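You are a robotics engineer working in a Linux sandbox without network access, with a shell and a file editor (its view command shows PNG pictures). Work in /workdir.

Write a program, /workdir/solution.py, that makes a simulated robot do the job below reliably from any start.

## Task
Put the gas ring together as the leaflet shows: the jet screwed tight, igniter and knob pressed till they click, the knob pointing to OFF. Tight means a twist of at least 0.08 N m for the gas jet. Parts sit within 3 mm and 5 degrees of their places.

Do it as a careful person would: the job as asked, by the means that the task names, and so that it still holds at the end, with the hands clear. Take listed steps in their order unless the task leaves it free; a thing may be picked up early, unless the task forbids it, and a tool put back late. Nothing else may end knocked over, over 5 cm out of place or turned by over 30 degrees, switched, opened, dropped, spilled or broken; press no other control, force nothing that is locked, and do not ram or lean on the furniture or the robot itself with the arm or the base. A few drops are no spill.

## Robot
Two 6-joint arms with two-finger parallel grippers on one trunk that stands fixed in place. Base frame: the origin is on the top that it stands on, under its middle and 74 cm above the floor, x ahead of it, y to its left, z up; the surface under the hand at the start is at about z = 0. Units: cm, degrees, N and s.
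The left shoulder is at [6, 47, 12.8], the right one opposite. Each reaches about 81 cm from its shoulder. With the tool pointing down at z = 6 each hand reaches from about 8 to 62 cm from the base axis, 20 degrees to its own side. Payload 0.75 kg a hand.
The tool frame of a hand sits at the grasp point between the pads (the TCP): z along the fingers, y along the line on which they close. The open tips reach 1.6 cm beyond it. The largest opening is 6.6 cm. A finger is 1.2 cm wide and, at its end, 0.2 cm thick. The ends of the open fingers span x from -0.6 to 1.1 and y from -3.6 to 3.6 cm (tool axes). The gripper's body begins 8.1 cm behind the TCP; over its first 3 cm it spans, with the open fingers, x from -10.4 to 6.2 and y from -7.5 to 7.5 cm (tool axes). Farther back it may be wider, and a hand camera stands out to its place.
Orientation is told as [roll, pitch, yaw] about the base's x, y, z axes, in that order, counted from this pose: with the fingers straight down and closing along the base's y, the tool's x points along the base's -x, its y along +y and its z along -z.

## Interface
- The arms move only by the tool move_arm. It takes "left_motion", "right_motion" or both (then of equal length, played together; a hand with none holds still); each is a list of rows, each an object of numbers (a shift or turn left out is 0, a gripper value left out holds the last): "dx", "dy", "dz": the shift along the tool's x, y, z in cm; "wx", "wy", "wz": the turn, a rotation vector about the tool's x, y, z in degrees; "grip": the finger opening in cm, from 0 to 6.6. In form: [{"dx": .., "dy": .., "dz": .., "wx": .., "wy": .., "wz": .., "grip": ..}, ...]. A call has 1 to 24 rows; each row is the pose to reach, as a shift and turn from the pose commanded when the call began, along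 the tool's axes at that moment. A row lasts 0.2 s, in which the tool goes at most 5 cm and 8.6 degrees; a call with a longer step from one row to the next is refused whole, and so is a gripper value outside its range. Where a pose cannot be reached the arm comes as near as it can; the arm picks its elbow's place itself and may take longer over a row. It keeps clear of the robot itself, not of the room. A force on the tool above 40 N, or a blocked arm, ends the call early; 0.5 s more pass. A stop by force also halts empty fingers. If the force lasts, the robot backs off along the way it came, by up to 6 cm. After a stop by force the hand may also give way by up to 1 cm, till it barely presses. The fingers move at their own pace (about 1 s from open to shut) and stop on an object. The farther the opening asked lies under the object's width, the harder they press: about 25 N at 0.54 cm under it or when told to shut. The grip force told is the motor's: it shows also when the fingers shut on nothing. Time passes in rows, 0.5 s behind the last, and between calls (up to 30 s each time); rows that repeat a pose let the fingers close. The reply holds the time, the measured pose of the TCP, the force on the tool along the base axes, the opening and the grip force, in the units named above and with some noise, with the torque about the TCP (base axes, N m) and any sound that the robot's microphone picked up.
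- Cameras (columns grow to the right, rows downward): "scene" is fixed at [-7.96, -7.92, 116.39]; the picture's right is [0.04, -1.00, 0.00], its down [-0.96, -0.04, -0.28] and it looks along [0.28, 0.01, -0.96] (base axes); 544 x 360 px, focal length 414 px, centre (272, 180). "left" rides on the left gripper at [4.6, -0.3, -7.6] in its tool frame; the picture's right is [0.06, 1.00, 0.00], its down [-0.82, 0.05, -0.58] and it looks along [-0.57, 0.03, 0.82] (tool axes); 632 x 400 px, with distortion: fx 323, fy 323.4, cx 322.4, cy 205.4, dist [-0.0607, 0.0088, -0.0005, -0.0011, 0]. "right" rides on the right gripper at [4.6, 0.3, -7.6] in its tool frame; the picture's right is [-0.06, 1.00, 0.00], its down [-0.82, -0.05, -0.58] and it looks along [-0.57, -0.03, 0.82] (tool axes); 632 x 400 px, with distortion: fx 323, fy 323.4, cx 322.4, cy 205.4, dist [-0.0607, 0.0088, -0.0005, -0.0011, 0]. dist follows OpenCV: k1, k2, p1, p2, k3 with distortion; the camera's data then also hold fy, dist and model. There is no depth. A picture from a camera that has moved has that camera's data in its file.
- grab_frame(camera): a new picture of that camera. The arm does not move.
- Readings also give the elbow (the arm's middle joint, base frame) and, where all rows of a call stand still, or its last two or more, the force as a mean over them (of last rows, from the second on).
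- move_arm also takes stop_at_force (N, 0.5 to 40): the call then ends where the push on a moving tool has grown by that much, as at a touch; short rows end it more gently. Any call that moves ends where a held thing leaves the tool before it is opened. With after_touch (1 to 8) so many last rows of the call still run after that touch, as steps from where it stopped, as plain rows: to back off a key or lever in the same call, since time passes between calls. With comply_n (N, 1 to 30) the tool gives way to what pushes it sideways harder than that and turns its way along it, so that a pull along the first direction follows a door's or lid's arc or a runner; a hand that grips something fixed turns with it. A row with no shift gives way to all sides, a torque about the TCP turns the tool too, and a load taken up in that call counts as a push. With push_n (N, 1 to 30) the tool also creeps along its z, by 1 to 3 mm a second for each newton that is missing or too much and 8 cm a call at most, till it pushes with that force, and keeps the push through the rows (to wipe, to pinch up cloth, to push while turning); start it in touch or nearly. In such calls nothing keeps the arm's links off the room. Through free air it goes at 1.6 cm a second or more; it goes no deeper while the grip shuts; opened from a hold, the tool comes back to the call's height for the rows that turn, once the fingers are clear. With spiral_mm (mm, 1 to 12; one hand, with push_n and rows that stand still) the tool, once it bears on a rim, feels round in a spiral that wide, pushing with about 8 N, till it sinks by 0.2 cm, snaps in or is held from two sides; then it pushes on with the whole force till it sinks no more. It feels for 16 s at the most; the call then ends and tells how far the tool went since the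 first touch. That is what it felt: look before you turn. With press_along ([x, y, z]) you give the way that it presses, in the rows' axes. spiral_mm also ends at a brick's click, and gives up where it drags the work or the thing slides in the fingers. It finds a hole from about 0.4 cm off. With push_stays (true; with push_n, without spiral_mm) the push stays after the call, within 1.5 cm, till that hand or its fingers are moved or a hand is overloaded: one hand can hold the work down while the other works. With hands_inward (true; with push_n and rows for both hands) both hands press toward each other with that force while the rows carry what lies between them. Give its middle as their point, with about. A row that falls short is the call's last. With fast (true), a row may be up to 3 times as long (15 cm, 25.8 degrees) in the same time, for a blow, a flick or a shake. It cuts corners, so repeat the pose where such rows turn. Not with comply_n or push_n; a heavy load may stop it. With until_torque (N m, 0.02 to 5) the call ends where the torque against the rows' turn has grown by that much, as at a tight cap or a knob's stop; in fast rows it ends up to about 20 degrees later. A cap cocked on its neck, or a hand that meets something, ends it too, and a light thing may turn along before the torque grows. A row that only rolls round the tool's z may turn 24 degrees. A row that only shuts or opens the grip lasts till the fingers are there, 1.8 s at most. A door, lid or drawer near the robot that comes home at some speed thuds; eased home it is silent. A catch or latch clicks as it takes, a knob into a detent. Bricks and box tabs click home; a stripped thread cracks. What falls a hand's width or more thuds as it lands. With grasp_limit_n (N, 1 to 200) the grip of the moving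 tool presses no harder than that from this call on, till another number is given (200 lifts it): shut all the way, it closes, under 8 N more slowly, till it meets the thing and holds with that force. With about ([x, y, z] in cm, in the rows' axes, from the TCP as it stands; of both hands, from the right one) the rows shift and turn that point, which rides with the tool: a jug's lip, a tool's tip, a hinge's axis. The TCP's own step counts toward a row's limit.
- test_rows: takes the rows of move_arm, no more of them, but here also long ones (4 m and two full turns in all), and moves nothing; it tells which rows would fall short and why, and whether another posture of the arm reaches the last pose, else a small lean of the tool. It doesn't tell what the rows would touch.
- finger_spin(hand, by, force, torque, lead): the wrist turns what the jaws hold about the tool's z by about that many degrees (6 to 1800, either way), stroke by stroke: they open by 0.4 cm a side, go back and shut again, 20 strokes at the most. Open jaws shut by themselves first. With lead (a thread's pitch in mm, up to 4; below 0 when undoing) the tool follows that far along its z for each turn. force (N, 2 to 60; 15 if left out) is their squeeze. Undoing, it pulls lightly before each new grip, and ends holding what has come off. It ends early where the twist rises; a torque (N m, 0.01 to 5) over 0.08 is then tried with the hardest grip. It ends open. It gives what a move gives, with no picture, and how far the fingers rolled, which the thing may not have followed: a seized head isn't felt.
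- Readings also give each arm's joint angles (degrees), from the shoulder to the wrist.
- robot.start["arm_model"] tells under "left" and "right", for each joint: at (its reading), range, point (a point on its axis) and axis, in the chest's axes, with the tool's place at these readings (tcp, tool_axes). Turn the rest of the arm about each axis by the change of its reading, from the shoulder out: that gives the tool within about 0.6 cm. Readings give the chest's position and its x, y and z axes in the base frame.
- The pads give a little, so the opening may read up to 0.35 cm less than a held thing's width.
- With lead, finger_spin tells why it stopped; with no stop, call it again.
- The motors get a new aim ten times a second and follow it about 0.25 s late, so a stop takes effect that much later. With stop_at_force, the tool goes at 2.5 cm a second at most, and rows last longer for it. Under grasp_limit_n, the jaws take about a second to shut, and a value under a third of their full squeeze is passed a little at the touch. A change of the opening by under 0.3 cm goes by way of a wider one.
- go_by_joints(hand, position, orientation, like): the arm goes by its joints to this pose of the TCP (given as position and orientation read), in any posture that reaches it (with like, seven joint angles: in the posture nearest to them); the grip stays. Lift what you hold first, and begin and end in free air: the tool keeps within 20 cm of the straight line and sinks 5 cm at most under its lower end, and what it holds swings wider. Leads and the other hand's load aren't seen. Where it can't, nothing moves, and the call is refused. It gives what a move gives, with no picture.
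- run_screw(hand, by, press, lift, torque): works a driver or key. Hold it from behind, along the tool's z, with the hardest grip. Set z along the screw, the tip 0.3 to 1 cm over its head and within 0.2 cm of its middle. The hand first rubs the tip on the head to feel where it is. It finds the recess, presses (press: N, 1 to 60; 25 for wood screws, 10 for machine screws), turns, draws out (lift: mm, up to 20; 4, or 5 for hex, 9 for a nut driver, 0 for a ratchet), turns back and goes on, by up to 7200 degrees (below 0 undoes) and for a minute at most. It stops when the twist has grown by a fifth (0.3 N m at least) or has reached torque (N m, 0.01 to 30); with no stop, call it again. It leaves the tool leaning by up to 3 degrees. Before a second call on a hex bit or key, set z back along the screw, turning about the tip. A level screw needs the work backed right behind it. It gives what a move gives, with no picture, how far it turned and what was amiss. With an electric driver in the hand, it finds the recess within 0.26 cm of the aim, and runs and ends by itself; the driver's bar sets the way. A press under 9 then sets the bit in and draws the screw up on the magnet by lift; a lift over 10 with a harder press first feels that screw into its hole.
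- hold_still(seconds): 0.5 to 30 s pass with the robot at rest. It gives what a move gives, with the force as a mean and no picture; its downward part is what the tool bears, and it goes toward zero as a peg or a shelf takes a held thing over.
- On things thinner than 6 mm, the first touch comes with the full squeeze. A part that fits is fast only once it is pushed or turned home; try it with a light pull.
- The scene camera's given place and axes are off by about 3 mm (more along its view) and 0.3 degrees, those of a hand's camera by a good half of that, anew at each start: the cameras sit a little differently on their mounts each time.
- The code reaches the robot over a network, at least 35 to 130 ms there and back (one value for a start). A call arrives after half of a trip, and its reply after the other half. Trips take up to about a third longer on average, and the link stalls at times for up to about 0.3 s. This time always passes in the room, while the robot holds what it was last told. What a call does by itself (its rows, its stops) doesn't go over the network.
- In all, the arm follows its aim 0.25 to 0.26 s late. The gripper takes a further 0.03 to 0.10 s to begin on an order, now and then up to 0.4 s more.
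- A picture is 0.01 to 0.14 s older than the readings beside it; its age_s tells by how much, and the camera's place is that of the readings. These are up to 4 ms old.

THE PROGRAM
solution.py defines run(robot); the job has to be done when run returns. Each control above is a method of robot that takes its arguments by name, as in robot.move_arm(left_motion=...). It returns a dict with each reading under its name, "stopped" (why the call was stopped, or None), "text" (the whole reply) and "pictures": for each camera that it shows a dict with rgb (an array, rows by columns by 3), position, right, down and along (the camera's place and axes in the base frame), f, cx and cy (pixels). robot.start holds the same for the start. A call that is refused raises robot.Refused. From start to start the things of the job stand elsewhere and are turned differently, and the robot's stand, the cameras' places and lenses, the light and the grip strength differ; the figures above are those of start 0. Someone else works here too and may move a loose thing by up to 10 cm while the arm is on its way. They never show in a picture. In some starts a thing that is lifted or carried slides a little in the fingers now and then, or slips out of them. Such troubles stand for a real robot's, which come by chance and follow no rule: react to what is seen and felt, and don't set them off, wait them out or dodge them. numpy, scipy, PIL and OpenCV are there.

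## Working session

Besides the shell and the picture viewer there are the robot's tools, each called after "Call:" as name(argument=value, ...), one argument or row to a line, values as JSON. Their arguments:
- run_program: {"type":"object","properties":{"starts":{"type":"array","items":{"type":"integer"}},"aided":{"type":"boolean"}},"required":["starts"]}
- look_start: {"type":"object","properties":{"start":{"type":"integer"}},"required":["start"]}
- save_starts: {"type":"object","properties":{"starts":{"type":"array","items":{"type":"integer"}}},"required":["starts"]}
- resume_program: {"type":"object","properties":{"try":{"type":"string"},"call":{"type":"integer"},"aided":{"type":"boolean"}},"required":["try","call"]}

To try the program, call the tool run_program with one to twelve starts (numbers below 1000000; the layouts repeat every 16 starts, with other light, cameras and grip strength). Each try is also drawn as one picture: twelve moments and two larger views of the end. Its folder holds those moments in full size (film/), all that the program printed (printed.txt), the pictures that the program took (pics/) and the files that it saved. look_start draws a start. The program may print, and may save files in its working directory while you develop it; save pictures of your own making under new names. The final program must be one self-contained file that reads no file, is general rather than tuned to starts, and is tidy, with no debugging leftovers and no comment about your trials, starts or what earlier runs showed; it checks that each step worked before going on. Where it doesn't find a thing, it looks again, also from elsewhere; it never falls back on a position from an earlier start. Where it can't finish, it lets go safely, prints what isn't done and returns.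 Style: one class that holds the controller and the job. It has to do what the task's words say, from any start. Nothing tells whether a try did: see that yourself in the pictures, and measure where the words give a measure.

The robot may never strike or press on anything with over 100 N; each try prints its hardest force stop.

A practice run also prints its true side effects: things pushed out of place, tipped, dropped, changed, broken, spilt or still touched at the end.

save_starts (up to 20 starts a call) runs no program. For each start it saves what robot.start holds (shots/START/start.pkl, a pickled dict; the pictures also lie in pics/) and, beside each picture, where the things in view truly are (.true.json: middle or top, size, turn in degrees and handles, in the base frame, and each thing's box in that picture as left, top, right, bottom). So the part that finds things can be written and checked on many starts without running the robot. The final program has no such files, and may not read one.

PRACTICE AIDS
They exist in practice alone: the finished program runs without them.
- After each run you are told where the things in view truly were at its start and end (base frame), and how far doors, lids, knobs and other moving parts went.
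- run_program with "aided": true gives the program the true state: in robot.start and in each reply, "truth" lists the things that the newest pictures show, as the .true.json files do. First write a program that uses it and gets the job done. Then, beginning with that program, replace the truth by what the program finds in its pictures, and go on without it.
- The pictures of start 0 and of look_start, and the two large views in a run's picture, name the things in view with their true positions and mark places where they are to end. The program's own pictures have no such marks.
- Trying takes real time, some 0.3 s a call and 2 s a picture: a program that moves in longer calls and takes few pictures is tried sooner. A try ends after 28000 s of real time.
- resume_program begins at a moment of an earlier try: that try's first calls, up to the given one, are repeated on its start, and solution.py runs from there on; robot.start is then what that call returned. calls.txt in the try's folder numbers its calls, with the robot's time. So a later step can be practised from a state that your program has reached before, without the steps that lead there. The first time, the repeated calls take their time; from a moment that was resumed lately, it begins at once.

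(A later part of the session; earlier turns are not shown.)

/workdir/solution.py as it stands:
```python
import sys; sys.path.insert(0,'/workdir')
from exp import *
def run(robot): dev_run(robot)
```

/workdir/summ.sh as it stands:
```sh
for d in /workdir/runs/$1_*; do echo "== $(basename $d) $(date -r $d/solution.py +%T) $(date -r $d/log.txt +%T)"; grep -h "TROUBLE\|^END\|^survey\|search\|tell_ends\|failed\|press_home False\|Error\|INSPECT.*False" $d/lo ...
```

```bash
cd /workdir
cp final.py final_039.py; bash summ.sh 039; grep -h "scene base\|hand base\|^calib" runs/039_*/log.txt | cut -c1-150; ls runs | tail -12
```

```text
== 039_start102 00:39:51 00:54:49
survey: wall-base 64.1 boards 2 missing []
END t=591 real=897 calls 428 cpu=77 mem=270 8
64:t=116 158:t=275 201:t=322 241:t=368 280:t=409 314:t=451 348:t=485 389:t=528 
288F 288F 288F 229T 2T 1T 14F 15F g33
== 039_start132 00:39:52 00:59:21
survey: wall-base 63.5 boards 2 missing []
!! TROUBLE in try_part #317 the burner cover is not where it was
  examine failed burner cover #321 2 [16.52 -34.70 -0.01] 
  press_home False #397 F[-3.40 3.40 4.40] w4.66
  press_home False #411 F[0.40 -1.30 -0.10] w4.71
END t=708 real=1167 calls 478 cpu=89 mem=302 8
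70:t=133 166:t=308 202:t=349 236:t=398 276:t=450 311:t=484 363:t=548 435:t=645 
288F 288F 288F 226T 5T 3T 15F 14F g34
== 039_start139 00:40:17 00:57:04
survey: wall-base 65.1 boards 2 missing []
END t=647 real=1006 calls 439 cpu=83 mem=286 8
82:t=156 182:t=332 225:t=380 260:t=424 296:t=468 329:t=503 363:t=544 398:t=582 
288F 288F 288F 228T 2T 4T 15F 15F g34
== 039_start149 00:40:15 00:57:31
survey: wall-base 63.1 boards 2 missing ['gas jet']
  search gas jet #63-66 [32.72 54.38 -0.03] 
INSPECT drip bowl #190 q0.47 SEEN [0.05 0.27 -0.05] y1.8 t1.5  False
INSPECT flame crown #334 q0.70 SEEN [0.16 0.32 0.31] y-150.3 t6.7  False
INSPECT flame crown #339 q0.79 SEEN [0.20 0.31 0.34] y-150.3 t6.8  False
INSPECT flame crown #339 q0.79 SEEN [0.20 0.31 0.34] y-151.6 t6.8  False
END t=653 real=1035 calls 497 cpu=77 mem=273 8
63:t=111 156:t=276 194:t=321 224:t=356 278:t=409 369:t=509 400:t=544 450:t=600 
288F 287F 288F 267T 5T 6T 15F 15F g24
== 039_start153 00:39:50 00:58:39
survey: wall-base 64.7 boards 2 missing []
  press_home False #109 F[0.70 -0.30 1.60] w1.60
END t=698 real=1127 calls 489 cpu=86 mem=294 8
72:t=134 201:t=359 239:t=402 279:t=455 327:t=506 368:t=546 409:t=596 450:t=642 
288F 288F 288F 288F 288F 212T 6T 1T 15F 15F g20
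== 039_start19 00:40:17 00:58:22
survey: wall-base 67.8 boards 2 missing []
  tell_ends [-0.89 -0.46 0.02] [-0.89 -0.45 0.04] #95
INSPECT gas jet #95 q0.69 SEEN [-12.32 4.62 0.46] y-66.4 t88.3  False
INSPECT igniter #255 q0.70 SEEN [-8.02 4.83 0.10] y-94.7 t89.7  False
END t=694 real=1083 calls 506 cpu=109 mem=291 8
67:t=124 180:t=321 223:t=366 294:t=464 338:t=508 380:t=548 416:t=592 460:t=641 
288F 288F 288F 222T 3T 3T 15F 15F g33
== 039_start48 00:39:51 00:59:56
survey: wall-base 63.7 boards 2 missing []
  tell_ends [0.10 0.99 0.04] [0.13 0.99 0.04] #74
INSPECT gas jet #101 q0.79 SEEN [-12.23 4.69 0.45] y-117.1 t2.0  False
!! TROUBLE in try_part #340 the burner cover slipped out of the fingers
  examine failed burner cover #345 2 [35.18 -48.41 1.00] 
  press_home False #420 F[-0.60 0.60 -2.90] w4.67
  press_home False #436 F[-0.20 0.80 -4.70] w4.67
END t=738 real=1203 calls 498 cpu=94 mem=291 8
68:t=134 182:t=329 218:t=371 255:t=409 290:t=447 325:t=488 384:t=559 459:t=666 
288F 288F 288F 216T 4T 1T 15F 14F g33
== 039_start51 00:40:16 01:01:37
survey: wall-base 65.3 boards 2 missing []
!! TROUBLE in try_part #78 the gas jet cannot be set down as it is held
  tell_ends [-0.88 -0.47 0.01] [-0.88 -0.47 -0.02] #117
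INSPECT gas jet #117 q0.66 SEEN [-12.55 5.08 0.50] y-156.1 t89.9  False
INSPECT igniter #285 q0.66 SEEN [-8.57 4.87 0.12] y-110.3 t89.9  False
!! TROUBLE in try_part #376 the flame crown slipped out of the fingers
  examine failed flame crown #381 2 [16.34 -7.77 0.00] 
END t=802 real=1279 calls 547 cpu=145 mem=292 8
66:t=117 210:t=389 250:t=436 320:t=539 359:t=580 415:t=645 444:t=684 492:t=736 
288F 288F 288F 288F 214T 3T 1T 14F 15F g27
scene base [36.34 -4.96] #5
calib [36.27 -6.32] [0.76 0.36 -0.22 -1.34 -1.68 -3.27] [0.68 0.21 -0.05 -2.45 -0.69 1.12]
scene base [36.93 -4.56] #5
calib [36.84 -5.53] [-1.14 -0.03 0.04 0.61 2.26 3.70] [-0.23 -0.13 -0.01 2.23 -1.56 2.73]
scene base False #4
scene base False #6
scene base False #8
hand base False #11
hand base [34.35 -7.92] #14
calib [35.97 -6.40] [-0.55 0.45 -1.09 0.42 0.57 -4.66] [1.08 0.07 0.34 -2.17 -2.82 -0.89]
scene base [35.90 5.28] #5
calib [35.86 5.12] [-0.59 -0.15 0.55 -0.70 1.42 2.60] [-0.02 0.00 -0.22 1.09 -0.76 2.25]
scene base [36.18 -5.08] #5
calib [36.40 -6.24] [-0.53 -0.06 0.16 1.82 1.30 -0.15] [0.51 -0.11 0.32 -2.69 1.04 1.44]
scene base [36.85 -2.02] #5
calib [36.89 -1.51] [-0.42 0.26 -0.65 0.53 0.72 3.01] [-2.02 -0.11 -0.33 3.83 1.35 -1.58]
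scene base [36.79 -6.05] #5
calib [37.05 -6.23] [-0.31 0.06 -0.28 1.13 -0.98 -1.02] [0.13 0.15 0.04 -1.35 -0.31 0.16]
scene base [37.22 -1.81] #5
calib [36.68 -1.51] [-0.26 0.03 -0.29 0.48 0.46 3.29] [-1.76 -0.32 -0.03 3.71 1.24 -1.51]
035_start49
035_start51
035_start52
035_start55
039_start102
039_start132
039_start139
039_start149
039_start153
039_start19
039_start48
039_start51
```

```bash
cd /workdir && for s in 51 19 48; do echo == $s; sed -n '/CHECKPOINT.*pan support/,/CHECKPOINT.*control knob/p' runs/039_start$s/log.txt | grep -v "^     base" | cut -c1-150; done
```

```text
== 51
CHECKPOINT 444 pan support t=684 real=1078
located pan support #449 [37.07 28.88 1.30] 
approach pan support left tilt 0 cost 0.8 pad [0.35 1.05] goal [36.72 -1.55 6.12] T0 real=1088
  down q0.79  miss [-0.01 0.02 -0.09 0.68 0.45 -0.44] #460 F[1.80 -0.50 -0.50] w6.21
  load q0.83 s0.95 [-0.04 -0.02 0.03 -0.03 -0.27 -0.23]  #463 F[0.50 -1.10 -7.70] w4.67
  load q0.80 s0.96 [-0.22 0.01 0.07 -1.27 0.63 0.40]  #465 F[0.50 -0.30 -5.50] w4.68
      SEEN [0.12 -0.44 2.64] y89.7 t1.3 
     steer False 2 [-0.02 0.15 -0.24 2.35 1.31 0.16] dq [0.03 1.44 -3.19 -0.32 3.75 0.22]
  load q0.79 s0.95 [-0.01 -0.01 -0.02 -0.01 -0.69 -0.02]  #469 F[-0.70 1.90 -4.20] w4.68
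      SEEN [0.05 0.03 0.85] y90.2 t2.4 
     steer False 2 [-0.15 0.08 -0.09 2.68 1.57 0.09] dq [0.15 1.39 -3.63 -0.25 4.16 0.34]
  load q0.81 s0.97 [-0.07 -0.01 -0.05 0.45 -2.07 -0.16]  #473 F[-1.10 1.90 -3.00] w4.68
      SEEN [-0.00 0.00 0.72] y90.3 t2.2 
     steer False 2 [-0.17 0.11 -0.15 2.48 1.98 0.09] dq [-0.12 1.74 -3.92 0.44 4.35 0.11]
  load q0.80 s0.96 [-0.09 -0.01 -0.07 0.59 -2.60 -0.14]  #477 F[-3.80 2.70 -3.80] w4.68
      SEEN [-0.01 -0.04 0.58] y90.2 t2.1 
     steer True 7 [-0.03 0.02 -0.00 0.90 0.71 0.11] dq [-0.07 -0.27 0.42 0.11 0.01 -0.47]
  lined up [-0.03 0.02 0.70 0.90 0.71 0.11] #485 F[-0.40 1.10 -7.90] w4.67
  lowered 0.16 [0.10 -0.13 0.12 0.34 0.17 0.07] #487 F[2.90 -3.80 0.60] w4.67 
  load q0.79 s0.98 [-0.01 -0.00 -0.01 0.09 -0.36 -0.01]  #488 F[2.90 -3.80 0.60] w4.67
      SEEN [0.08 -0.11 0.04] y90.0 t0.2 
  press_home True #488 F[2.90 -3.80 0.60] w4.67
INSPECT pan support #492 q0.81 SEEN [-0.03 -0.01 0.05] y90.3 t0.1  True
CHECKPOINT 492 control knob t=736 real=1165
== 19
CHECKPOINT 416 pan support t=592 real=926
located pan support #422 [37.21 28.89 1.29] 
approach pan support left tilt -5 cost 1.1 pad [0.35 1.05] goal [36.89 -1.68 6.12] T0 real=941
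  down q0.80  miss [0.02 0.02 -0.09 0.13 0.09 -0.00] #433 F[1.80 -1.40 -0.50] w6.20
  load q0.86 s0.98 [0.09 -0.03 -0.03 0.16 -0.25 0.02]  #436 F[0.80 -0.80 -7.80] w4.67
  load q0.81 s0.97 [0.02 -0.01 0.01 -0.39 0.16 0.01]  #438 F[-3.70 5.70 -6.40] w4.67
      SEEN [0.00 -0.75 2.74] y89.4 t0.5 
     steer True 5 [-0.05 0.05 -0.04 1.39 1.38 0.02] dq [-0.26 0.78 -2.59 0.45 2.85 0.03]
  load q0.81 s0.97 [-0.01 -0.00 0.01 -0.09 -0.54 0.01]  #445 F[-2.30 4.40 -6.60] w4.67
      SEEN [0.06 0.06 1.01] y90.1 t1.6 
     steer True 7 [0.02 -0.00 -0.05 1.08 0.62 -0.19] dq [-0.11 0.52 -2.07 -0.11 1.85 -0.11]
  lined up [0.02 -0.00 0.65 1.08 0.62 -0.19] #453 F[-4.00 4.10 -7.10] w4.68
  lowered 0.12 [-0.14 -0.09 0.12 0.04 0.11 -0.13] #455 F[2.10 -3.80 2.00] w4.68 
  load q0.81 s0.96 [0.00 0.00 0.01 -0.26 -0.07 -0.01]  #456 F[2.10 -3.80 2.00] w4.68
      SEEN [-0.10 -0.07 0.07] y89.9 t0.4 
  press_home True #456 F[2.10 -3.80 2.00] w4.68
INSPECT pan support #460 q0.76 SEEN [0.01 -0.07 0.06] y89.9 t0.4  True
CHECKPOINT 460 control knob t=641 real=1003
== 48
CHECKPOINT 384 pan support t=559 real=853
located pan support #389 [41.53 32.23 0.75] 
approach pan support left tilt -15 cost 1.5 pad [0.35 1.05] goal [37.03 -6.33 6.12] T0 real=862
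  down q0.76  miss [0.07 0.03 -0.12 -0.13 -0.21 0.52] #399 F[1.00 -1.60 -0.80] w6.15
  load q0.82 s0.90 [0.12 0.05 -0.13 -0.70 -0.03 -0.64]  #402 F[0.30 -0.50 -8.90] w4.67
  load q0.76 s0.85 [0.01 0.00 -0.00 0.10 -0.01 0.00]  #404 F[-2.90 5.20 -7.00] w4.67
      SEEN [0.06 -0.05 2.66] y0.6 t0.2 
     steer True 8 [0.07 0.11 -0.11 0.87 0.35 0.54] dq [-0.00 0.74 -1.47 -0.50 1.49 0.10]
  load q0.74 s0.87 [0.00 0.00 -0.00 0.00 -0.02 -0.01]  #414 F[-3.10 5.40 -7.40] w4.67
      SEEN [0.11 0.06 0.99] y0.5 t1.0 
     steer True 3 [-0.01 -0.02 -0.05 1.00 0.67 0.24] dq [0.02 0.41 -0.16 0.27 0.00 -0.26]
  lined up [-0.01 -0.02 0.65 1.00 0.67 0.24] #417 F[-1.00 3.20 -5.30] w4.67
  lowered 0.42 [0.11 0.08 0.41 0.22 0.07 0.63] #418 F[2.10 -0.50 2.30] w4.67 
    #419 t=605.7 ['the left tool went since the first touch: [-0.2, 0.13, -0.16]', 'stopped in row 2 (left hand): it sank and bears again, or is held 
  SPIRAL [-0.21 0.13 -0.16 -1.12 -2.53 0.44] #419 F[-0.60 0.60 -2.90] w4.67 
  load q0.73 s0.85 [-0.05 -0.02 0.04 0.76 0.01 0.59]  #420 F[-0.60 0.60 -2.90] w4.67
      SEEN [-0.01 0.14 0.49] y0.4 t1.9 
  press_home False #420 F[-0.60 0.60 -2.90] w4.67
  load q0.76 s0.86 [-0.09 0.01 0.03 0.21 -2.46 0.39]  #423 F[-1.00 2.00 -7.00] w4.67
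      SEEN [-0.23 0.45 1.26] y0.3 t2.5 
     steer True 3 [0.00 -0.08 -0.05 0.64 0.53 -0.12] dq [-0.04 1.24 -1.89 0.11 1.80 -0.41]
  load q0.74 s0.87 [0.01 -0.00 -0.00 -0.01 -0.01 -0.03]  #428 F[-3.10 6.80 -7.30] w4.67
      SEEN [0.04 -0.08 1.01] y-0.1 t0.8 
     steer True 4 [0.01 -0.01 0.08 0.64 0.83 -0.34] dq [-0.15 -0.05 0.47 0.34 -0.27 -0.43]
  lined up [0.01 -0.01 0.78 0.64 0.83 -0.34] #432 F[-1.00 2.10 -5.50] w4.67
  lowered 0.40 [0.07 0.06 0.40 -0.23 -0.07 0.21] #434 F[2.10 -2.20 4.30] w4.67 
    #435 t=630.2 ['the left tool went since the first touch: [-0.23, 0.18, -0.2]', 'stopped in row 2 (left hand): it sank and bears again, or is held 
  SPIRAL [-0.23 0.16 -0.19 -2.41 -2.42 -0.02] #435 F[-0.20 0.80 -4.70] w4.67 
  load q0.70 s0.80 [0.05 0.00 -0.03 0.03 2.40 0.10]  #436 F[-0.20 0.80 -4.70] w4.67
      SEEN [-0.08 0.20 0.46] y0.2 t2.3 
  press_home False #436 F[-0.20 0.80 -4.70] w4.67
  load q0.75 s0.85 [-0.11 0.00 0.04 0.12 -2.66 0.44]  #439 F[-0.80 1.60 -5.40] w4.66
      SEEN [-0.23 0.39 1.73] y0.5 t2.7 
     steer True 2 [0.02 -0.00 0.04 0.24 0.20 0.08] dq [-0.03 0.38 -0.50 -0.34 0.84 -0.36]
  load q0.75 s0.89 [0.01 0.00 0.01 0.18 0.04 -0.05]  #443 F[-1.90 2.60 -5.10] w4.66
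      SEEN [0.04 -0.00 1.08] y0.0 t0.6 
     steer True 8 [0.06 -0.00 0.02 0.80 1.07 0.11] dq [-0.17 1.12 -1.57 0.34 1.15 0.01]
  lined up [0.06 -0.00 0.72 0.80 1.07 0.11] #451 F[0.80 1.70 -5.00] w4.66
  lowered 0.24 [0.05 0.13 0.22 0.04 0.15 0.15] #453 F[1.10 -0.20 2.40] w4.66 
    #454 t=661.6 ['the left tool went since the first touch: [-0.01, 0.06, -0.24]']
  SPIRAL [0.01 0.06 -0.24 -2.91 -1.80 0.32] #454 F[-3.40 1.40 6.20] w4.70 
  load q0.71 s0.86 [0.06 -0.04 0.09 1.81 2.75 0.12]  #455 F[-3.40 1.40 6.20] w4.70
      SEEN [0.12 0.17 0.10] y0.0 t0.3 
  press_home True #455 F[-3.40 1.40 6.20] w4.70
INSPECT pan support #459 q0.70 SEEN [0.10 0.07 0.05] y0.0 t0.3  True
CHECKPOINT 459 control knob t=666 real=1111
```

```bash
cd /workdir && sed -n '464,470p' runs/039_start51/calls.txt | cut -c1-400; ls runs/039_start51; sed -n '/CHECKPOINT.*burner cover/,/CHECKPOINT.*control knob/p' runs/039_start132/log.txt | grep -v "^     base" | cut -c1-150
```

```text
464 712.3 s move_arm
465 712.4 s grab_frame
466 713.6 s move_arm
467 715.0 s move_arm
468 716.2 s move_arm
469 716.3 s grab_frame
470 717.3 s move_arm
calls.txt
data.pkl
film
film.png
log.txt
pics
printed.txt
solution.py
state_210.pkl
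state_250.pkl
state_320.pkl
state_359.pkl
state_415.pkl
state_444.pkl
state_492.pkl
state_66.pkl
CHECKPOINT 311 burner cover t=484 real=775
located burner cover #315 [16.52 -34.70 -0.01] 
approach burner cover right tilt 5 cost 0.7 pad [0.35 1.05] goal [36.86 -5.63 8.05] T0 real=783
  down q0.05  miss [0.20 -0.09 4.19 -0.23 0.15 0.11] #317 F[0.00 1.40 0.20] w6.58
!! TROUBLE in try_part #317 the burner cover is not where it was
  examine failed burner cover #321 2 [16.52 -34.70 -0.01] 
located burner cover #325 [13.98 -26.08 -0.03] 
approach burner cover right tilt 0 cost 0.6 pad [0.35 1.05] goal [36.86 -5.63 8.05] T0 real=803
  down q0.73  miss [0.00 -0.05 -0.11 -0.20 0.00 -0.12] #334 F[0.80 0.70 1.10] w6.58
  load q0.89 s0.99 [-0.01 -0.00 0.00 -0.06 0.15 0.00]  #337 F[0.00 -0.20 -3.90] w5.92
  load q0.73 s0.89 [-0.00 -0.00 0.01 -0.10 -0.18 -0.00]  #339 F[-2.60 -4.50 -3.10] w5.92
      SEEN [-0.03 0.09 2.80] y-119.9 t0.2 
  load q0.73 s0.87 [-0.01 0.00 0.01 0.22 -0.82 0.01]  #348 F[1.50 2.70 -2.60] w5.92
      SEEN [-0.10 -0.05 1.38] y-119.6 t0.7 
  lined up [0.05 -0.12 0.91 -0.83 -0.44 -0.03] #356 F[0.70 2.50 -2.60] w5.92
  lowered 0.30 [-0.07 0.01 0.30 0.15 -0.17 0.10] #358 F[3.80 5.50 2.10] w5.92 
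  load q0.68 s0.77 [-0.00 0.00 -0.00 0.11 0.22 0.00]  #359 F[3.80 5.50 2.10] w5.92
      SEEN [-0.11 0.05 0.33] y-119.9 t0.1 
  press_home True #359 F[3.80 5.50 2.10] w5.92
INSPECT burner cover #363 q0.72 SEEN [-0.07 0.01 0.11] y-119.8 t2.8  True
CHECKPOINT 363 pan support t=548 real=858
located pan support #368 [43.74 30.42 0.74] 
approach pan support left tilt -15 cost 1.4 pad [0.35 1.05] goal [36.87 -5.64 6.12] T0 real=867
  down q0.79  miss [0.00 0.01 -0.06 0.18 -0.08 -0.02] #375 F[-1.00 0.90 0.10] w6.18
  load q0.78 s0.87 [0.10 -0.05 -0.11 0.45 -0.18 -0.10]  #378 F[0.50 -0.30 -7.60] w4.65
  load q0.79 s0.95 [0.02 -0.01 0.06 -0.53 0.20 0.16]  #380 F[-0.50 -0.20 -4.00] w4.67
      SEEN [-0.24 -0.20 2.45] y-0.8 t1.0 
     steer False 7 [-0.09 0.23 -0.03 2.05 1.61 -0.19] dq [-0.38 1.27 -3.56 0.84 3.65 -0.99]
  load q0.77 s0.97 [0.01 -0.01 -0.02 -0.12 -0.06 0.00]  #389 F[-3.00 4.50 -7.10] w4.68
      SEEN [-0.08 0.15 1.05] y-0.1 t2.6 
     steer True 3 [0.02 0.04 0.05 1.12 -0.05 0.01] dq [0.13 0.20 -1.61 -0.62 1.51 -0.27]
  lined up [0.02 0.04 0.75 1.12 -0.05 0.01] #393 F[-0.70 1.60 -5.00] w4.66
  lowered 0.26 [-0.19 0.00 0.24 0.16 0.00 -0.24] #395 F[0.30 -1.80 2.10] w4.66 
    #396 t=601.4 ['the left tool went since the first touch: [0.07, 0.32, -0.06]']
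  SPIRAL [0.04 0.33 -0.12 -3.70 -1.20 -0.25] #396 F[-3.40 3.40 4.40] w4.66 
  load q0.79 s0.96 [-0.01 0.03 -0.02 -0.40 1.15 -0.37]  #397 F[-3.40 3.40 4.40] w4.66
      SEEN [-0.10 0.19 0.53] y-0.1 t3.2 
  press_home False #397 F[-3.40 3.40 4.40] w4.66
  load q0.78 s0.96 [0.01 -0.00 0.04 -0.38 0.16 0.06]  #400 F[-2.10 3.10 -7.70] w4.66
      SEEN [-0.18 0.27 1.19] y-0.2 t2.1 
     steer True 2 [-0.01 -0.04 0.05 0.47 -0.07 -0.16] dq [0.07 0.28 -0.24 -0.21 0.67 0.42]
  load q0.75 s0.91 [0.00 -0.00 0.01 -0.08 0.02 0.00]  #404 F[-0.80 1.00 -5.30] w4.66
      SEEN [0.01 -0.02 1.09] y-0.1 t0.5 
     steer True 3 [-0.00 -0.01 -0.02 1.02 0.13 -0.29] dq [0.03 0.62 -0.42 -0.06 0.28 -0.19]
  lined up [-0.00 -0.01 0.68 1.02 0.13 -0.29] #407 F[-2.90 5.10 -6.40] w4.66
  lowered 0.25 [-0.20 0.01 0.25 -0.02 0.09 -0.19] #409 F[-1.50 -0.40 3.10] w4.66 
    #410 t=625.9 ['the left tool went since the first touch: [0.02, 0.3, -0.17]', 'stopped in row 2 (left hand): it sank and bears again, or is held f
  SPIRAL [0.01 0.29 -0.16 -3.71 -1.58 -0.54] #410 F[0.40 -1.30 -0.10] w4.71 
  load q0.77 s0.88 [-0.00 0.05 0.08 -1.64 1.37 -0.49]  #411 F[0.40 -1.30 -0.10] w4.71
      SEEN [-0.15 0.21 0.41] y0.1 t2.3 
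  press_home False #411 F[0.40 -1.30 -0.10] w4.71
  load q0.64 s0.75 [-0.32 0.04 0.30 -0.74 -2.25 -1.66]  #414 F[-2.00 2.20 -7.00] w4.72
      SEEN [0.04 0.46 0.90] y2.4 t2.0 
     steer True 3 [-0.05 0.02 0.03 0.23 0.80 0.10] dq [-0.30 0.15 -0.24 0.87 0.81 -0.13]
  load q0.77 s0.89 [0.06 -0.03 -0.15 0.32 -2.34 0.62]  #419 F[-1.80 2.90 -6.00] w4.72
      SEEN [-0.11 -0.00 1.21] y-0.5 t1.5 
     steer True 8 [-0.09 0.06 -0.17 0.78 0.81 -0.07] dq [0.01 0.86 -1.00 0.38 1.53 0.03]
  lined up [-0.09 0.06 0.53 0.78 0.81 -0.07] #428 F[-2.20 5.20 -5.90] w4.72
  lowered 0.02 [-0.07 0.00 0.01 0.14 -0.06 0.22] #430 F[0.40 -3.50 2.00] w4.72 
  load q0.75 s0.94 [0.04 -0.02 -0.14 0.44 0.08 -0.06]  #431 F[0.40 -3.50 2.00] w4.72
      SEEN [-0.15 -0.01 0.12] y0.1 t0.3 
  press_home True #431 F[0.40 -3.50 2.00] w4.72
INSPECT pan support #435 q0.77 SEEN [0.01 -0.07 0.02] y-0.1 t0.1  True
CHECKPOINT 435 control knob t=645 real=1083
```

```bash
cd /workdir && for d in runs/03[2-9]_*; do [ -f $d/log.txt ] || continue; echo "$(basename $d) $(sed -n '/CHECKPOINT.*pan support/,/CHECKPOINT.*control knob/p' $d/log.txt | awk '/^approach/{printf "%s t%s ",$4,$6} /lowered/{printf "| L%s %s %s y%s ",$2,$3,$4,$8; p=1} /SPIRAL/{printf "SP%s ",$4} /SEEN/ && p && !/INSPECT/{printf "S%s %s %s %s ",$2,$3,$4,$6; p=0} /press_home/{printf "%s ",substr($2,1,1)}')"; done | cut -c1-220
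```

```text
032_start0 
032_start19 left t-5 | L0.42 [-0.02 -0.33 y-0.33] SP-0.67 S[-0.01 -0.10 0.05] t0.2 T 
032_start33 left t-10 | L0.08 [0.04 0.05 y0.19] S[0.09 0.06 0.05] t0.5 T 
032_start7 left t-5 left t-5 | L-0.03 [0.10 -0.14 y-0.20] S[0.11 -0.11 -0.04] t0.3 T 
033_start0 left t-15 | L0.11 [0.03 -0.03 y0.11] S[0.05 -0.02 0.09] t0.2 T 
033_start10 left t0 | L0.08 [0.15 -0.04 y-0.09] S[0.16 0.03 0.09] t0.2 T 
033_start12 left t-5 | L0.14 [0.15 -0.09 y0.03] S[0.17 -0.06 0.11] t0.4 T 
033_start15 
033_start5 left t0 | L0.14 [0.02 -0.05 y-0.04] S[-0.00 0.01 0.06] t0.2 T 
033_start8 left t-10 | L0.55 [0.01 -0.16 y0.18] SP-0.17 S[0.01 0.05 0.28] t1.2 F | L0.58 [0.06 -0.19 y-0.13] SP-0.53 S[-0.09 0.18 0.02] t0.6 T 
034_start11 left t-15 | L0.48 [0.18 -0.08 y0.09] SP-0.48 S[0.21 0.03 0.03] t0.5 T 
034_start14 left t-15 | L0.38 [0.01 0.02 y-0.03] SP-0.22 S[0.02 0.05 0.10] t0.3 T 
034_start15 left t-5 left t-5 | L0.05 [0.09 -0.07 y-0.01] S[0.09 -0.08 0.03] t0.2 T 
034_start18 left t0 | L0.22 [0.00 -0.02 y0.03] SP-0.22 S[-0.06 -0.06 0.11] t0.2 T 
034_start25 left t-15 | L0.34 [-0.00 -0.06 y-0.10] SP-0.26 S[-0.09 0.15 0.05] t0.0 T 
034_start29 
034_start6 left t-15 | L0.12 [0.05 0.05 y-0.13] S[0.03 0.03 0.15] t0.3 T 
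039_start102 left t-15 | L0.16 [-0.05 0.01 y0.08] S[-0.08 0.04 0.17] t0.4 T 
039_start132 left t-15 | L0.26 [-0.19 0.00 y-0.24] SP-0.12 S[-0.10 0.19 0.53] t3.2 F | L0.25 [-0.20 0.01 y-0.19] SP-0.16 S[-0.15 0.21 0.41] t2.3 F | L0.02 [-0.07 0.00 y0.22] S[-0.15 -0.01 0.12] t0.3 T 
039_start139 left t-15 | L0.13 [-0.19 -0.03 y-0.23] S[-0.24 -0.08 0.17] t0.2 T 
039_start149 left t0 | L0.22 [-0.07 0.01 y-0.19] SP-0.21 S[-0.13 0.13 0.06] t0.2 T 
039_start153 left t-15 | L0.05 [-0.16 -0.01 y-0.14] S[-0.42 -0.03 0.03] t0.3 T 
039_start19 left t-5 | L0.12 [-0.14 -0.09 y-0.13] S[-0.10 -0.07 0.07] t0.4 T 
039_start48 left t-15 | L0.42 [0.11 0.08 y0.63] SP-0.16 S[-0.01 0.14 0.49] t1.9 F | L0.40 [0.07 0.06 y0.21] SP-0.19 S[-0.08 0.20 0.46] t2.3 F | L0.24 [0.05 0.13 y0.15] SP-0.24 S[0.12 0.17 0.10] t0.3 T 
039_start51 left t0 | L0.16 [0.10 -0.13 y0.07] S[0.08 -0.11 0.04] t0.2 T 
```

```bash
cd /workdir && for s in 153 149 51; do echo == $s; sed -n '/CHECKPOINT.*gas jet/,/CHECKPOINT.*drip bowl/p' runs/039_start$s/log.txt | grep -v "^     base" | grep "twist\|INSPECT\|lowered\|SPIRAL\|press_home\|TROUBLE\|approach\|#.*\['" | cut -c1-190; done; for d in runs/03[2-9]_*; do [ -f $d/log.txt ] && echo $(basename $d) $(grep -h twist $d/log.txt | grep -o " g[0-9]*" | tr -d '\n'); done
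```

```text
== 153
approach gas jet left tilt -20 cost 3.0 pad [0.35 1.05] goal [36.40 -6.24 5.62] T0 real=328
  lowered 0.39 [0.12 -0.25 0.39 -0.29 -0.65 -0.08] #107 F[2.70 -4.30 2.70] w1.60 
    #108 t=219.0 ['the left tool went since the first touch: [1.02, -0.59, -0.85]', 'stopped in row 2 (left hand): it sank and bears again, or is held from two sides; the commanded pose is n
  SPIRAL [1.05 -0.60 -0.85 -2.13 -0.55 0.15] #108 F[0.70 -0.30 1.60] w1.60 
  press_home False #109 F[0.70 -0.30 1.60] w1.60
  lowered 0.28 [-0.01 -0.08 0.28 -0.31 -0.14 -0.06] #130 F[0.20 -2.00 1.60] w1.60 
    #131 t=245.4 ['the left tool went since the first touch: [0.09, -0.15, -0.31]', 'stopped in row 2 (left hand): it sank and bears again, or is held from two sides; the commanded pose is n
  SPIRAL [0.11 -0.20 -0.31 -1.18 -0.78 -0.27] #131 F[-1.60 1.40 1.60] w1.59 
  press_home True #132 F[-1.60 1.40 1.60] w1.59
INSPECT gas jet #136 q0.73 SEEN [-0.01 0.04 0.44] y59.8 t2.2  True
approach gas jet right tilt 0 cost 0.0 pad [0.   1.05] goal [36.44 -6.32 6.00] T0 real=438
  twist (288, 12) 288 False [0.07 -0.05 0.62] #150 g20 
  twist (288, 12) 288 False [0.18 0.10 0.52] #157 g20 
  twist (288, 12) 288 False [0.03 -0.05 -0.01] #163 g20 
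  twist (288, 12) 288 False [0.03 -0.06 -0.15] #167 g20 
  twist (288, 12) 288 False [-0.03 -0.02 -0.15] #173 g20 
  twist (288, 12) 212 True [0.02 0.00 -0.02] #177 g20 
  twist (24, 3) 6 True [0.13 -0.00 0.02] #182 g20 
  twist (24, 3) 1 True [-0.01 -0.08 0.12] #188 g20 
  twist (15, 7.5) 15 False [-0.01 -0.08 0.15] #193 g20 
  twist (15, 7.5) 15 False [-0.09 -0.04 -0.25] #199 g20 
INSPECT gas jet #201 q0.75 SEEN [-0.01 -0.03 -0.05] y-0.0 t0.3  True
== 149
approach gas jet left tilt 0 cost 0.9 pad [0.   1.05] goal [35.86 5.12 5.62] T0 real=284
  lowered -0.00 [-0.03 0.05 -0.00 -0.03 0.04 0.08] #94 F[-2.00 3.10 10.00] w1.57 
  press_home True #95 F[-2.00 3.10 10.00] w1.57
INSPECT gas jet #99 q0.78 SEEN [0.03 0.00 0.37] y45.1 t0.7  True
approach gas jet left tilt 0 cost 0.0 pad [0.   1.05] goal [35.85 5.16 6.00] T0 real=326
  twist (288, 12) 288 False [-0.03 0.03 0.44] #113 g24 
  twist (288, 12) 287 False [0.02 0.05 0.00] #119 g24 
  twist (288, 12) 288 False [0.04 0.03 0.22] #125 g24 
  twist (288, 12) 267 True [0.05 0.19 0.15] #129 g24 
  twist (24, 3) 5 True [-0.13 -0.13 0.04] #135 g24 
  twist (24, 3) 6 True [-0.12 -0.08 0.14] #141 g24 
  twist (15, 7.5) 15 False [-0.15 0.13 -0.02] #149 g24 
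  twist (15, 7.5) 15 False [-0.09 -0.02 -0.14] #154 g24 
INSPECT gas jet #156 q0.78 SEEN [0.02 0.03 -0.01] y0.0 t1.0  True
== 51
approach gas jet left tilt -140 cost 2.6 pad [0.35 1.25] goal [25.40 4.04 6.83] T90 real=326
!! TROUBLE in try_part #78 the gas jet cannot be set down as it is held
  lowered 0.07 [-0.08 -0.10 0.06 -0.51 -0.35 -0.32] #86 F[-2.30 -0.70 18.90] w1.61 
approach gas jet left tilt -140 cost 4.1 pad [0.35 1.25] goal [25.40 4.04 6.83] T90 real=402
  lowered 0.65 [-0.11 0.02 0.65 -0.21 0.32 0.14] #108 F[0.90 3.50 11.10] w1.58 
INSPECT gas jet #117 q0.66 SEEN [-12.55 5.08 0.50] y-156.1 t89.9  False
approach gas jet left tilt 45 cost 5.8 pad [0.35 1.05] goal [36.73 -1.50 5.62] T0 real=467
  lowered -0.04 [0.02 0.02 -0.04 -0.05 -0.09 0.24] #139 F[1.80 -1.70 3.90] w1.56 
  press_home True #140 F[1.80 -1.70 3.90] w1.56
INSPECT gas jet #144 q0.72 SEEN [0.00 -0.04 0.27] y-89.7 t1.4  True
approach gas jet right tilt 0 cost 1.3 pad [0.   1.05] goal [36.77 -1.44 5.89] T0 real=519
  twist (288, 12) 288 False [0.05 0.05 0.59] #160 g28 
  twist (288, 12) 288 False [-0.03 -0.15 -0.06] #167 g27 
  twist (288, 12) 288 False [-0.03 -0.05 0.24] #174 g27 
  twist (288, 12) 288 False [0.05 0.00 -0.12] #178 g27 
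  twist (288, 12) 214 True [-0.01 -0.06 -0.17] #184 g27 
  twist (24, 3) 3 True [0.14 -0.07 -0.03] #191 g27 
  twist (24, 3) 1 True [0.19 -0.03 -0.01] #198 g27 
  twist (15, 7.5) 14 False [0.07 -0.06 0.08] #204 g27 
  twist (15, 7.5) 15 False [0.07 -0.04 0.16] #208 g27 
INSPECT gas jet #210 q0.70 SEEN [-0.06 -0.02 -0.03] y-0.0 t0.8  True
032_start0
032_start19
032_start33
032_start7
033_start0 g25 g26 g24 g25 g24 g25 g26 g25
033_start10 g25 g25 g25 g25 g25 g25 g25 g25 g25 g26
033_start12 g29 g29 g29 g29 g29 g28 g29 g29 g29 g29
033_start15 g29 g29 g29 g29 g29 g29 g29 g29
033_start5 g32 g31 g31 g31 g31 g31 g31 g30 g31 g31
033_start8 g22 g23 g22 g23 g22 g22 g22 g22
034_start11 g27 g27 g27 g27 g27 g27 g28 g27
034_start14 g33 g33 g34 g33 g33 g33 g33 g33
034_start15 g29 g29 g29 g30 g28 g29 g29 g29
034_start18 g33 g33 g33 g32 g34 g34 g34 g33
034_start25 g32 g33 g33 g33 g33 g33 g32 g33
034_start29
034_start6 g33 g32 g33 g33 g33 g33 g33 g33
039_start102 g34 g33 g33 g33 g33 g32 g33 g33
039_start132 g33 g33 g33 g33 g33 g33 g33 g34
039_start139 g33 g33 g33 g33 g32 g33 g33 g34
039_start149 g24 g24 g24 g24 g24 g24 g24 g24
039_start153 g20 g20 g20 g20 g20 g20 g20 g20 g20 g20
039_start19 g34 g33 g33 g33 g33 g33 g33 g33
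039_start48 g33 g33 g33 g33 g33 g33 g33 g33
039_start51 g28 g27 g27 g27 g27 g27 g27 g27 g27
```

```bash
cd /workdir && for d in runs/033_start{8,0,10,5} runs/034_start{11,14,6}; do echo == $d; grep -h "twist\|INSPECT gas jet" $d/log.txt | awk '{ if ($1=="twist") printf "%s%s %s  ",$4,substr($5,1,1),$(NF-1); else printf "[I %s] ",$(NF-2)} END{print ""}'; done
```

```text
== runs/033_start8
[I y-47.0] 288F y27.0  288F y108.0  288F y184.0  282T y266.0  5T y260.0  1T y258.0  15F y254.0  15F y254.0  [I y254.0] 
== runs/033_start0
[I y179.0] [I y149.0] 288F y221.0  288F y-65.0  288F y7.0  221T y137.0  5T y137.0  4T y137.0  15F y132.0  14F y132.0  [I y132.0] 
== runs/033_start10
[I y208.0] 288F y-75.0  288F y-2.0  288F y72.0  1T y70.0  24F y47.0  188T y230.0  8T y223.0  7T y215.0  15F y208.0  15F y208.0  [I y208.0] 
== runs/033_start5
[I y208.0] 288F y-77.0  288F y-4.0  288F y70.0  269T y162.0  24F y143.0  209T y-65.0  4T y-70.0  1T y-73.0  15F y-80.0  15F y-80.0  [I y-80.0] 
== runs/034_start11
[I y125.0] 288F y198.0  288F y271.0  288F y-16.0  223T y126.0  4T y121.0  1T y117.0  14F y110.0  14F y110.0  [I y110.0] 
== runs/034_start14
[I y131.0] 287F y209.0  288F y-77.0  288F y-2.0  237T y125.0  1T y121.0  1T y118.0  14F y114.0  15F y114.0  [I y114.0] 
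== runs/034_start6
[I y254.0] 288F y-33.0  287F y41.0  288F y114.0  224T y247.0  2T y246.0  2T y247.0  15F y238.0  15F y238.0  [I y238.0] 
```

```bash
cd /workdir && sed -n '186,200p' runs/039_start153/calls.txt && cat > solution.py <<'E'
import numpy as np
def run(robot):
    def mv(**k):
        r=robot.move_arm(right_motion=[k]); return r
    def tq(r): return round(r['right_wrist_torque'][2],3)
    def still(): 
        return np.mean([tq(robot.hold_still(seconds=0.5)) for _ in range(3)]).round(3)
    print('w',robot.start['right_width'])
    out=[]
    for i in range(4): mv(wz=3); out.append(still())
    print('free',out)
    r=mv(grip=0); print('grip',r['right_grip_force'],r['right_width'],still())
    out=[]
    for i in range(10):
        r=mv(wz=2); out.append((round(r['right_joint angles'][6],1),float(still())))
    print('held',out)
    r=mv(grip=2.7); print(still())
E
```

```text
186 345.2 s move_arm
187 346.2 s move_arm
188 347.3 s move_arm
189 348.1 s go_by_joints
190 348.9 s move_arm
191 349.9 s move_arm
192 351.0 s move_arm
193 352.0 s move_arm
194 352.8 s move_arm
195 353.6 s move_arm
196 354.5 s move_arm
197 355.5 s move_arm
198 356.5 s move_arm
199 357.5 s move_arm
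200 359.0 s move_arm
```

Call:
resume_program(
  try="039_start153",
  call=193,
)

```text
start 153: the program ran to its end; ended at 419 s after 64 calls; force stops 0; side effects: none; picture: runs/040_start153/film.png
truly, at the start (base frame, cm): gas ring base middle [35.0, -6.0, 3.8], turned -90.0 degrees; drip bowl middle [45.1, -46.2, 1.9], turned 129.0 degrees; burner body middle [25.4, -26.9, 2.7], turned 12.0 degrees; flame crown middle [9.6, -14.6, 0.7], turned 157.0 degrees; burner cover middle [20.4, -40.9, 0.9], turned 11.0 degrees; pan support middle [43.6, 26.2, 3.4], turned -16.0 degrees; gas jet middle [20.5, 16.7, 1.9], turned 140.0 degrees; igniter middle [22.4, 38.7, 1.7], turned 76.0 degrees; control knob middle [25.6, 34.8, 2.2], turned 53.0 degrees; blue board middle [36.8, 24.6, 1.0], turned -100.0 degrees; blue board middle [37.2, -35.9, 0.5], turned -77.0 degrees; leaflet middle [60.5, -6.0, 13.3], turned -90.0 degrees
truly, at the end (base frame, cm): gas ring base middle [35.0, -6.0, 3.8], turned -90.0 degrees; drip bowl middle [45.1, -46.2, 1.9], turned 129.0 degrees; burner body middle [25.4, -26.9, 2.7], turned 12.0 degrees; flame crown middle [9.6, -14.6, 0.7], turned 157.0 degrees; burner cover middle [20.4, -40.9, 0.9], turned 11.0 degrees; pan support middle [43.6, 26.2, 3.4], turned -16.0 degrees; gas jet middle [36.7, -6.0, 6.5], turned -24.0 degrees; igniter middle [22.4, 38.7, 1.7], turned 76.0 degrees; control knob middle [25.6, 34.8, 2.2], turned 53.0 degrees; leaflet middle [60.5, -6.0, 13.3], turned -90.0 degrees; blue board middle [36.8, 24.6, 1.0], turned -100.0 degrees; blue board middle [37.2, -35.9, 0.5], turned -77.0 degrees
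w 2.7
free [np.float64(-0.007), np.float64(-0.003), np.float64(0.047), np.float64(0.003)]
grip 20.2 1.6 -0.017
held [(-117.1, 0.02), (-115.4, 0.06), (-113.2, 0.037), (-111.1, 0.053), (-109.1, 0.01), (-107.1, 0.027), (-105.4, 0.05), (-103.2, 0.03), (-101.6, 0.05), (-99.4, 0.073)]
-0.02
```

```bash
cd /workdir && cat > solution.py <<'E'
import numpy as np
def run(robot):
    def ang(r): return r['right_joint angles'][6]
    def stroke(thr,step,n,shut):
        r=robot.move_arm(right_motion=[dict(grip=0 if shut else 2.7)]); a=ang(r); g=r['right_grip_force']
        r=robot.move_arm(right_motion=[dict(wz=step*(i+1)) for i in range(n)],until_torque=thr); b=ang(r); st=r['stopped']
        r=robot.move_arm(right_motion=[dict(grip=2.7)])
        d=abs(b-a)
        if d>1: r=robot.move_arm(right_motion=[dict(wz=-d/2),dict(wz=-d)])
        return '%.2f:%s%.0f'%(thr,'S' if st else '-',d)
    for shut in (0,1):
        for step,n in ((1,14),(3,6),(8,3)):
            print(shut,step,[stroke(t,step,n,shut) for t in ((0.02,0.03,0.05) if not shut else (0.07,0.09,0.11,0.13,0.16,0.2))])
    for t in (0.085,0.1,0.13):
        r=robot.finger_spin(hand='right',by=40,force=30,torque=t); print(t,r['stopped'],[l[:150] for l in r['text'].split('\n') if 'roll' in l or 'twist' in l][:2])
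E
```

```text
(no output)
```

Call:
resume_program(
  try="039_start153",
  call=193,
)

```text
start 153: the program ran to its end; ended at 534 s after 110 calls; force stops 0; side effects: none; picture: runs/041_start153/film.png
truly, at the start (base frame, cm): gas ring base middle [35.0, -6.0, 3.8], turned -90.0 degrees; drip bowl middle [45.1, -46.2, 1.9], turned 129.0 degrees; burner body middle [25.4, -26.9, 2.7], turned 12.0 degrees; flame crown middle [9.6, -14.6, 0.7], turned 157.0 degrees; burner cover middle [20.4, -40.9, 0.9], turned 11.0 degrees; pan support middle [43.6, 26.2, 3.4], turned -16.0 degrees; gas jet middle [20.5, 16.7, 1.9], turned 140.0 degrees; igniter middle [22.4, 38.7, 1.7], turned 76.0 degrees; control knob middle [25.6, 34.8, 2.2], turned 53.0 degrees; blue board middle [36.8, 24.6, 1.0], turned -100.0 degrees; blue board middle [37.2, -35.9, 0.5], turned -77.0 degrees; leaflet middle [60.5, -6.0, 13.3], turned -90.0 degrees
truly, at the end (base frame, cm): gas ring base middle [35.0, -6.1, 3.8], turned -90.0 degrees; drip bowl middle [45.1, -46.2, 1.9], turned 129.0 degrees; burner body middle [25.4, -26.9, 2.7], turned 12.0 degrees; flame crown middle [9.6, -14.6, 0.7], turned 157.0 degrees; burner cover middle [20.4, -40.9, 0.9], turned 11.0 degrees; pan support middle [43.6, 26.2, 3.4], turned -16.0 degrees; gas jet middle [36.7, -6.1, 6.5], turned -23.0 degrees; igniter middle [22.4, 38.7, 1.7], turned 76.0 degrees; control knob middle [25.6, 34.8, 2.2], turned 53.0 degrees; leaflet middle [60.5, -6.0, 13.3], turned -90.0 degrees; blue board middle [36.8, 24.6, 1.0], turned -100.0 degrees; blue board middle [37.2, -35.9, 0.5], turned -77.0 degrees
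0 1 ['0.02:-14', '0.03:-14', '0.05:-14']
0 3 ['0.02:-18', '0.03:-18', '0.05:-18']
0 8 ['0.02:-24', '0.03:-24', '0.05:-24']
1 1 ['0.07:S1', '0.09:-13', '0.11:-14', '0.13:-14', '0.16:-14', '0.20:-13']
1 3 ['0.07:S2', '0.09:-17', '0.11:-17', '0.13:-17', '0.16:-17', '0.20:-17']
1 8 ['0.07:S7', '0.09:S19', '0.11:S20', '0.13:-23', '0.16:-23', '0.20:-23']
0.085 the twist at the wrist rose to the torque asked for ['fingers rolled: 12.0', 'stopped: the twist at the wrist rose to the torque asked for']
0.1 the twist at the wrist rose to the torque asked for ['fingers rolled: 0.0', 'stopped: the twist at the wrist rose to the torque asked for']
0.13 the twist at the wrist rose to the torque asked for ['fingers rolled: 12.0', 'stopped: the twist at the wrist rose to the torque asked for']
```

```bash
cd /workdir && cat > solution.py <<'E'
import numpy as np
def run(robot):
    def ang(r): return r['right_joint angles'][6]
    def stroke(thr,step,n,shut):
        r=robot.move_arm(right_motion=[dict(grip=0 if shut else 2.7)]); a=ang(r); g=r['right_grip_force']
        r=robot.move_arm(right_motion=[dict(wz=step*(i+1)) for i in range(n)],until_torque=thr); b=ang(r); st=r['stopped']
        r=robot.move_arm(right_motion=[dict(grip=2.7)])
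        d=abs(b-a)
        if d>1: r=robot.move_arm(right_motion=[dict(wz=-d/2),dict(wz=-d)])
        return '%.2f:%s%.0f'%(thr,'S' if st else '-',d)
    for step,n in ((5,4),(7.5,2),(8,3),(10,2),(12,2),(20,1)):
        print(step,n,[stroke(t,step,n,1) for t in (0.08,0.09,0.09,0.1,0.11,0.12,0.14)])
E
```

```text
(no output)
```

Call:
resume_program(
  try="039_start153",
  call=193,
)

```text
start 153: the program ran to its end; ended at 531 s after 168 calls; force stops 0; side effects: none; picture: runs/042_start153/film.png
truly, at the start (base frame, cm): gas ring base middle [35.0, -6.0, 3.8], turned -90.0 degrees; drip bowl middle [45.1, -46.2, 1.9], turned 129.0 degrees; burner body middle [25.4, -26.9, 2.7], turned 12.0 degrees; flame crown middle [9.6, -14.6, 0.7], turned 157.0 degrees; burner cover middle [20.4, -40.9, 0.9], turned 11.0 degrees; pan support middle [43.6, 26.2, 3.4], turned -16.0 degrees; gas jet middle [20.5, 16.7, 1.9], turned 140.0 degrees; igniter middle [22.4, 38.7, 1.7], turned 76.0 degrees; control knob middle [25.6, 34.8, 2.2], turned 53.0 degrees; blue board middle [36.8, 24.6, 1.0], turned -100.0 degrees; blue board middle [37.2, -35.9, 0.5], turned -77.0 degrees; leaflet middle [60.5, -6.0, 13.3], turned -90.0 degrees
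truly, at the end (base frame, cm): gas ring base middle [35.0, -6.0, 3.8], turned -90.0 degrees; drip bowl middle [45.1, -46.2, 1.9], turned 129.0 degrees; burner body middle [25.4, -26.9, 2.7], turned 12.0 degrees; flame crown middle [9.6, -14.6, 0.7], turned 157.0 degrees; burner cover middle [20.4, -40.9, 0.9], turned 11.0 degrees; pan support middle [43.6, 26.2, 3.4], turned -16.0 degrees; gas jet middle [36.7, -6.0, 6.5], turned -24.0 degrees; igniter middle [22.4, 38.7, 1.7], turned 76.0 degrees; control knob middle [25.6, 34.8, 2.2], turned 53.0 degrees; leaflet middle [60.5, -6.0, 13.3], turned -90.0 degrees; blue board middle [36.8, 24.6, 1.0], turned -100.0 degrees; blue board middle [37.2, -35.9, 0.5], turned -77.0 degrees
5 4 ['0.08:S1', '0.09:S2', '0.09:S2', '0.10:S4', '0.11:S4', '0.12:-19', '0.14:-19']
7.5 2 ['0.08:S2', '0.09:S2', '0.09:S2', '0.10:S3', '0.11:S4', '0.12:-14', '0.14:-14']
8 3 ['0.08:S2', '0.09:S2', '0.09:S3', '0.10:S2', '0.11:-23', '0.12:-23', '0.14:-23']
10 2 ['0.08:S2', '0.09:S3', '0.09:S3', '0.10:S3', '0.11:S4', '0.12:-19', '0.14:-19']
12 2 ['0.08:S3', '0.09:S2', '0.09:S3', '0.10:S3', '0.11:-23', '0.12:-23', '0.14:-23']
20 1 ['0.08:S3', '0.09:S5', '0.09:S4', '0.10:S5', '0.11:S6', '0.12:-19', '0.14:-18']
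```

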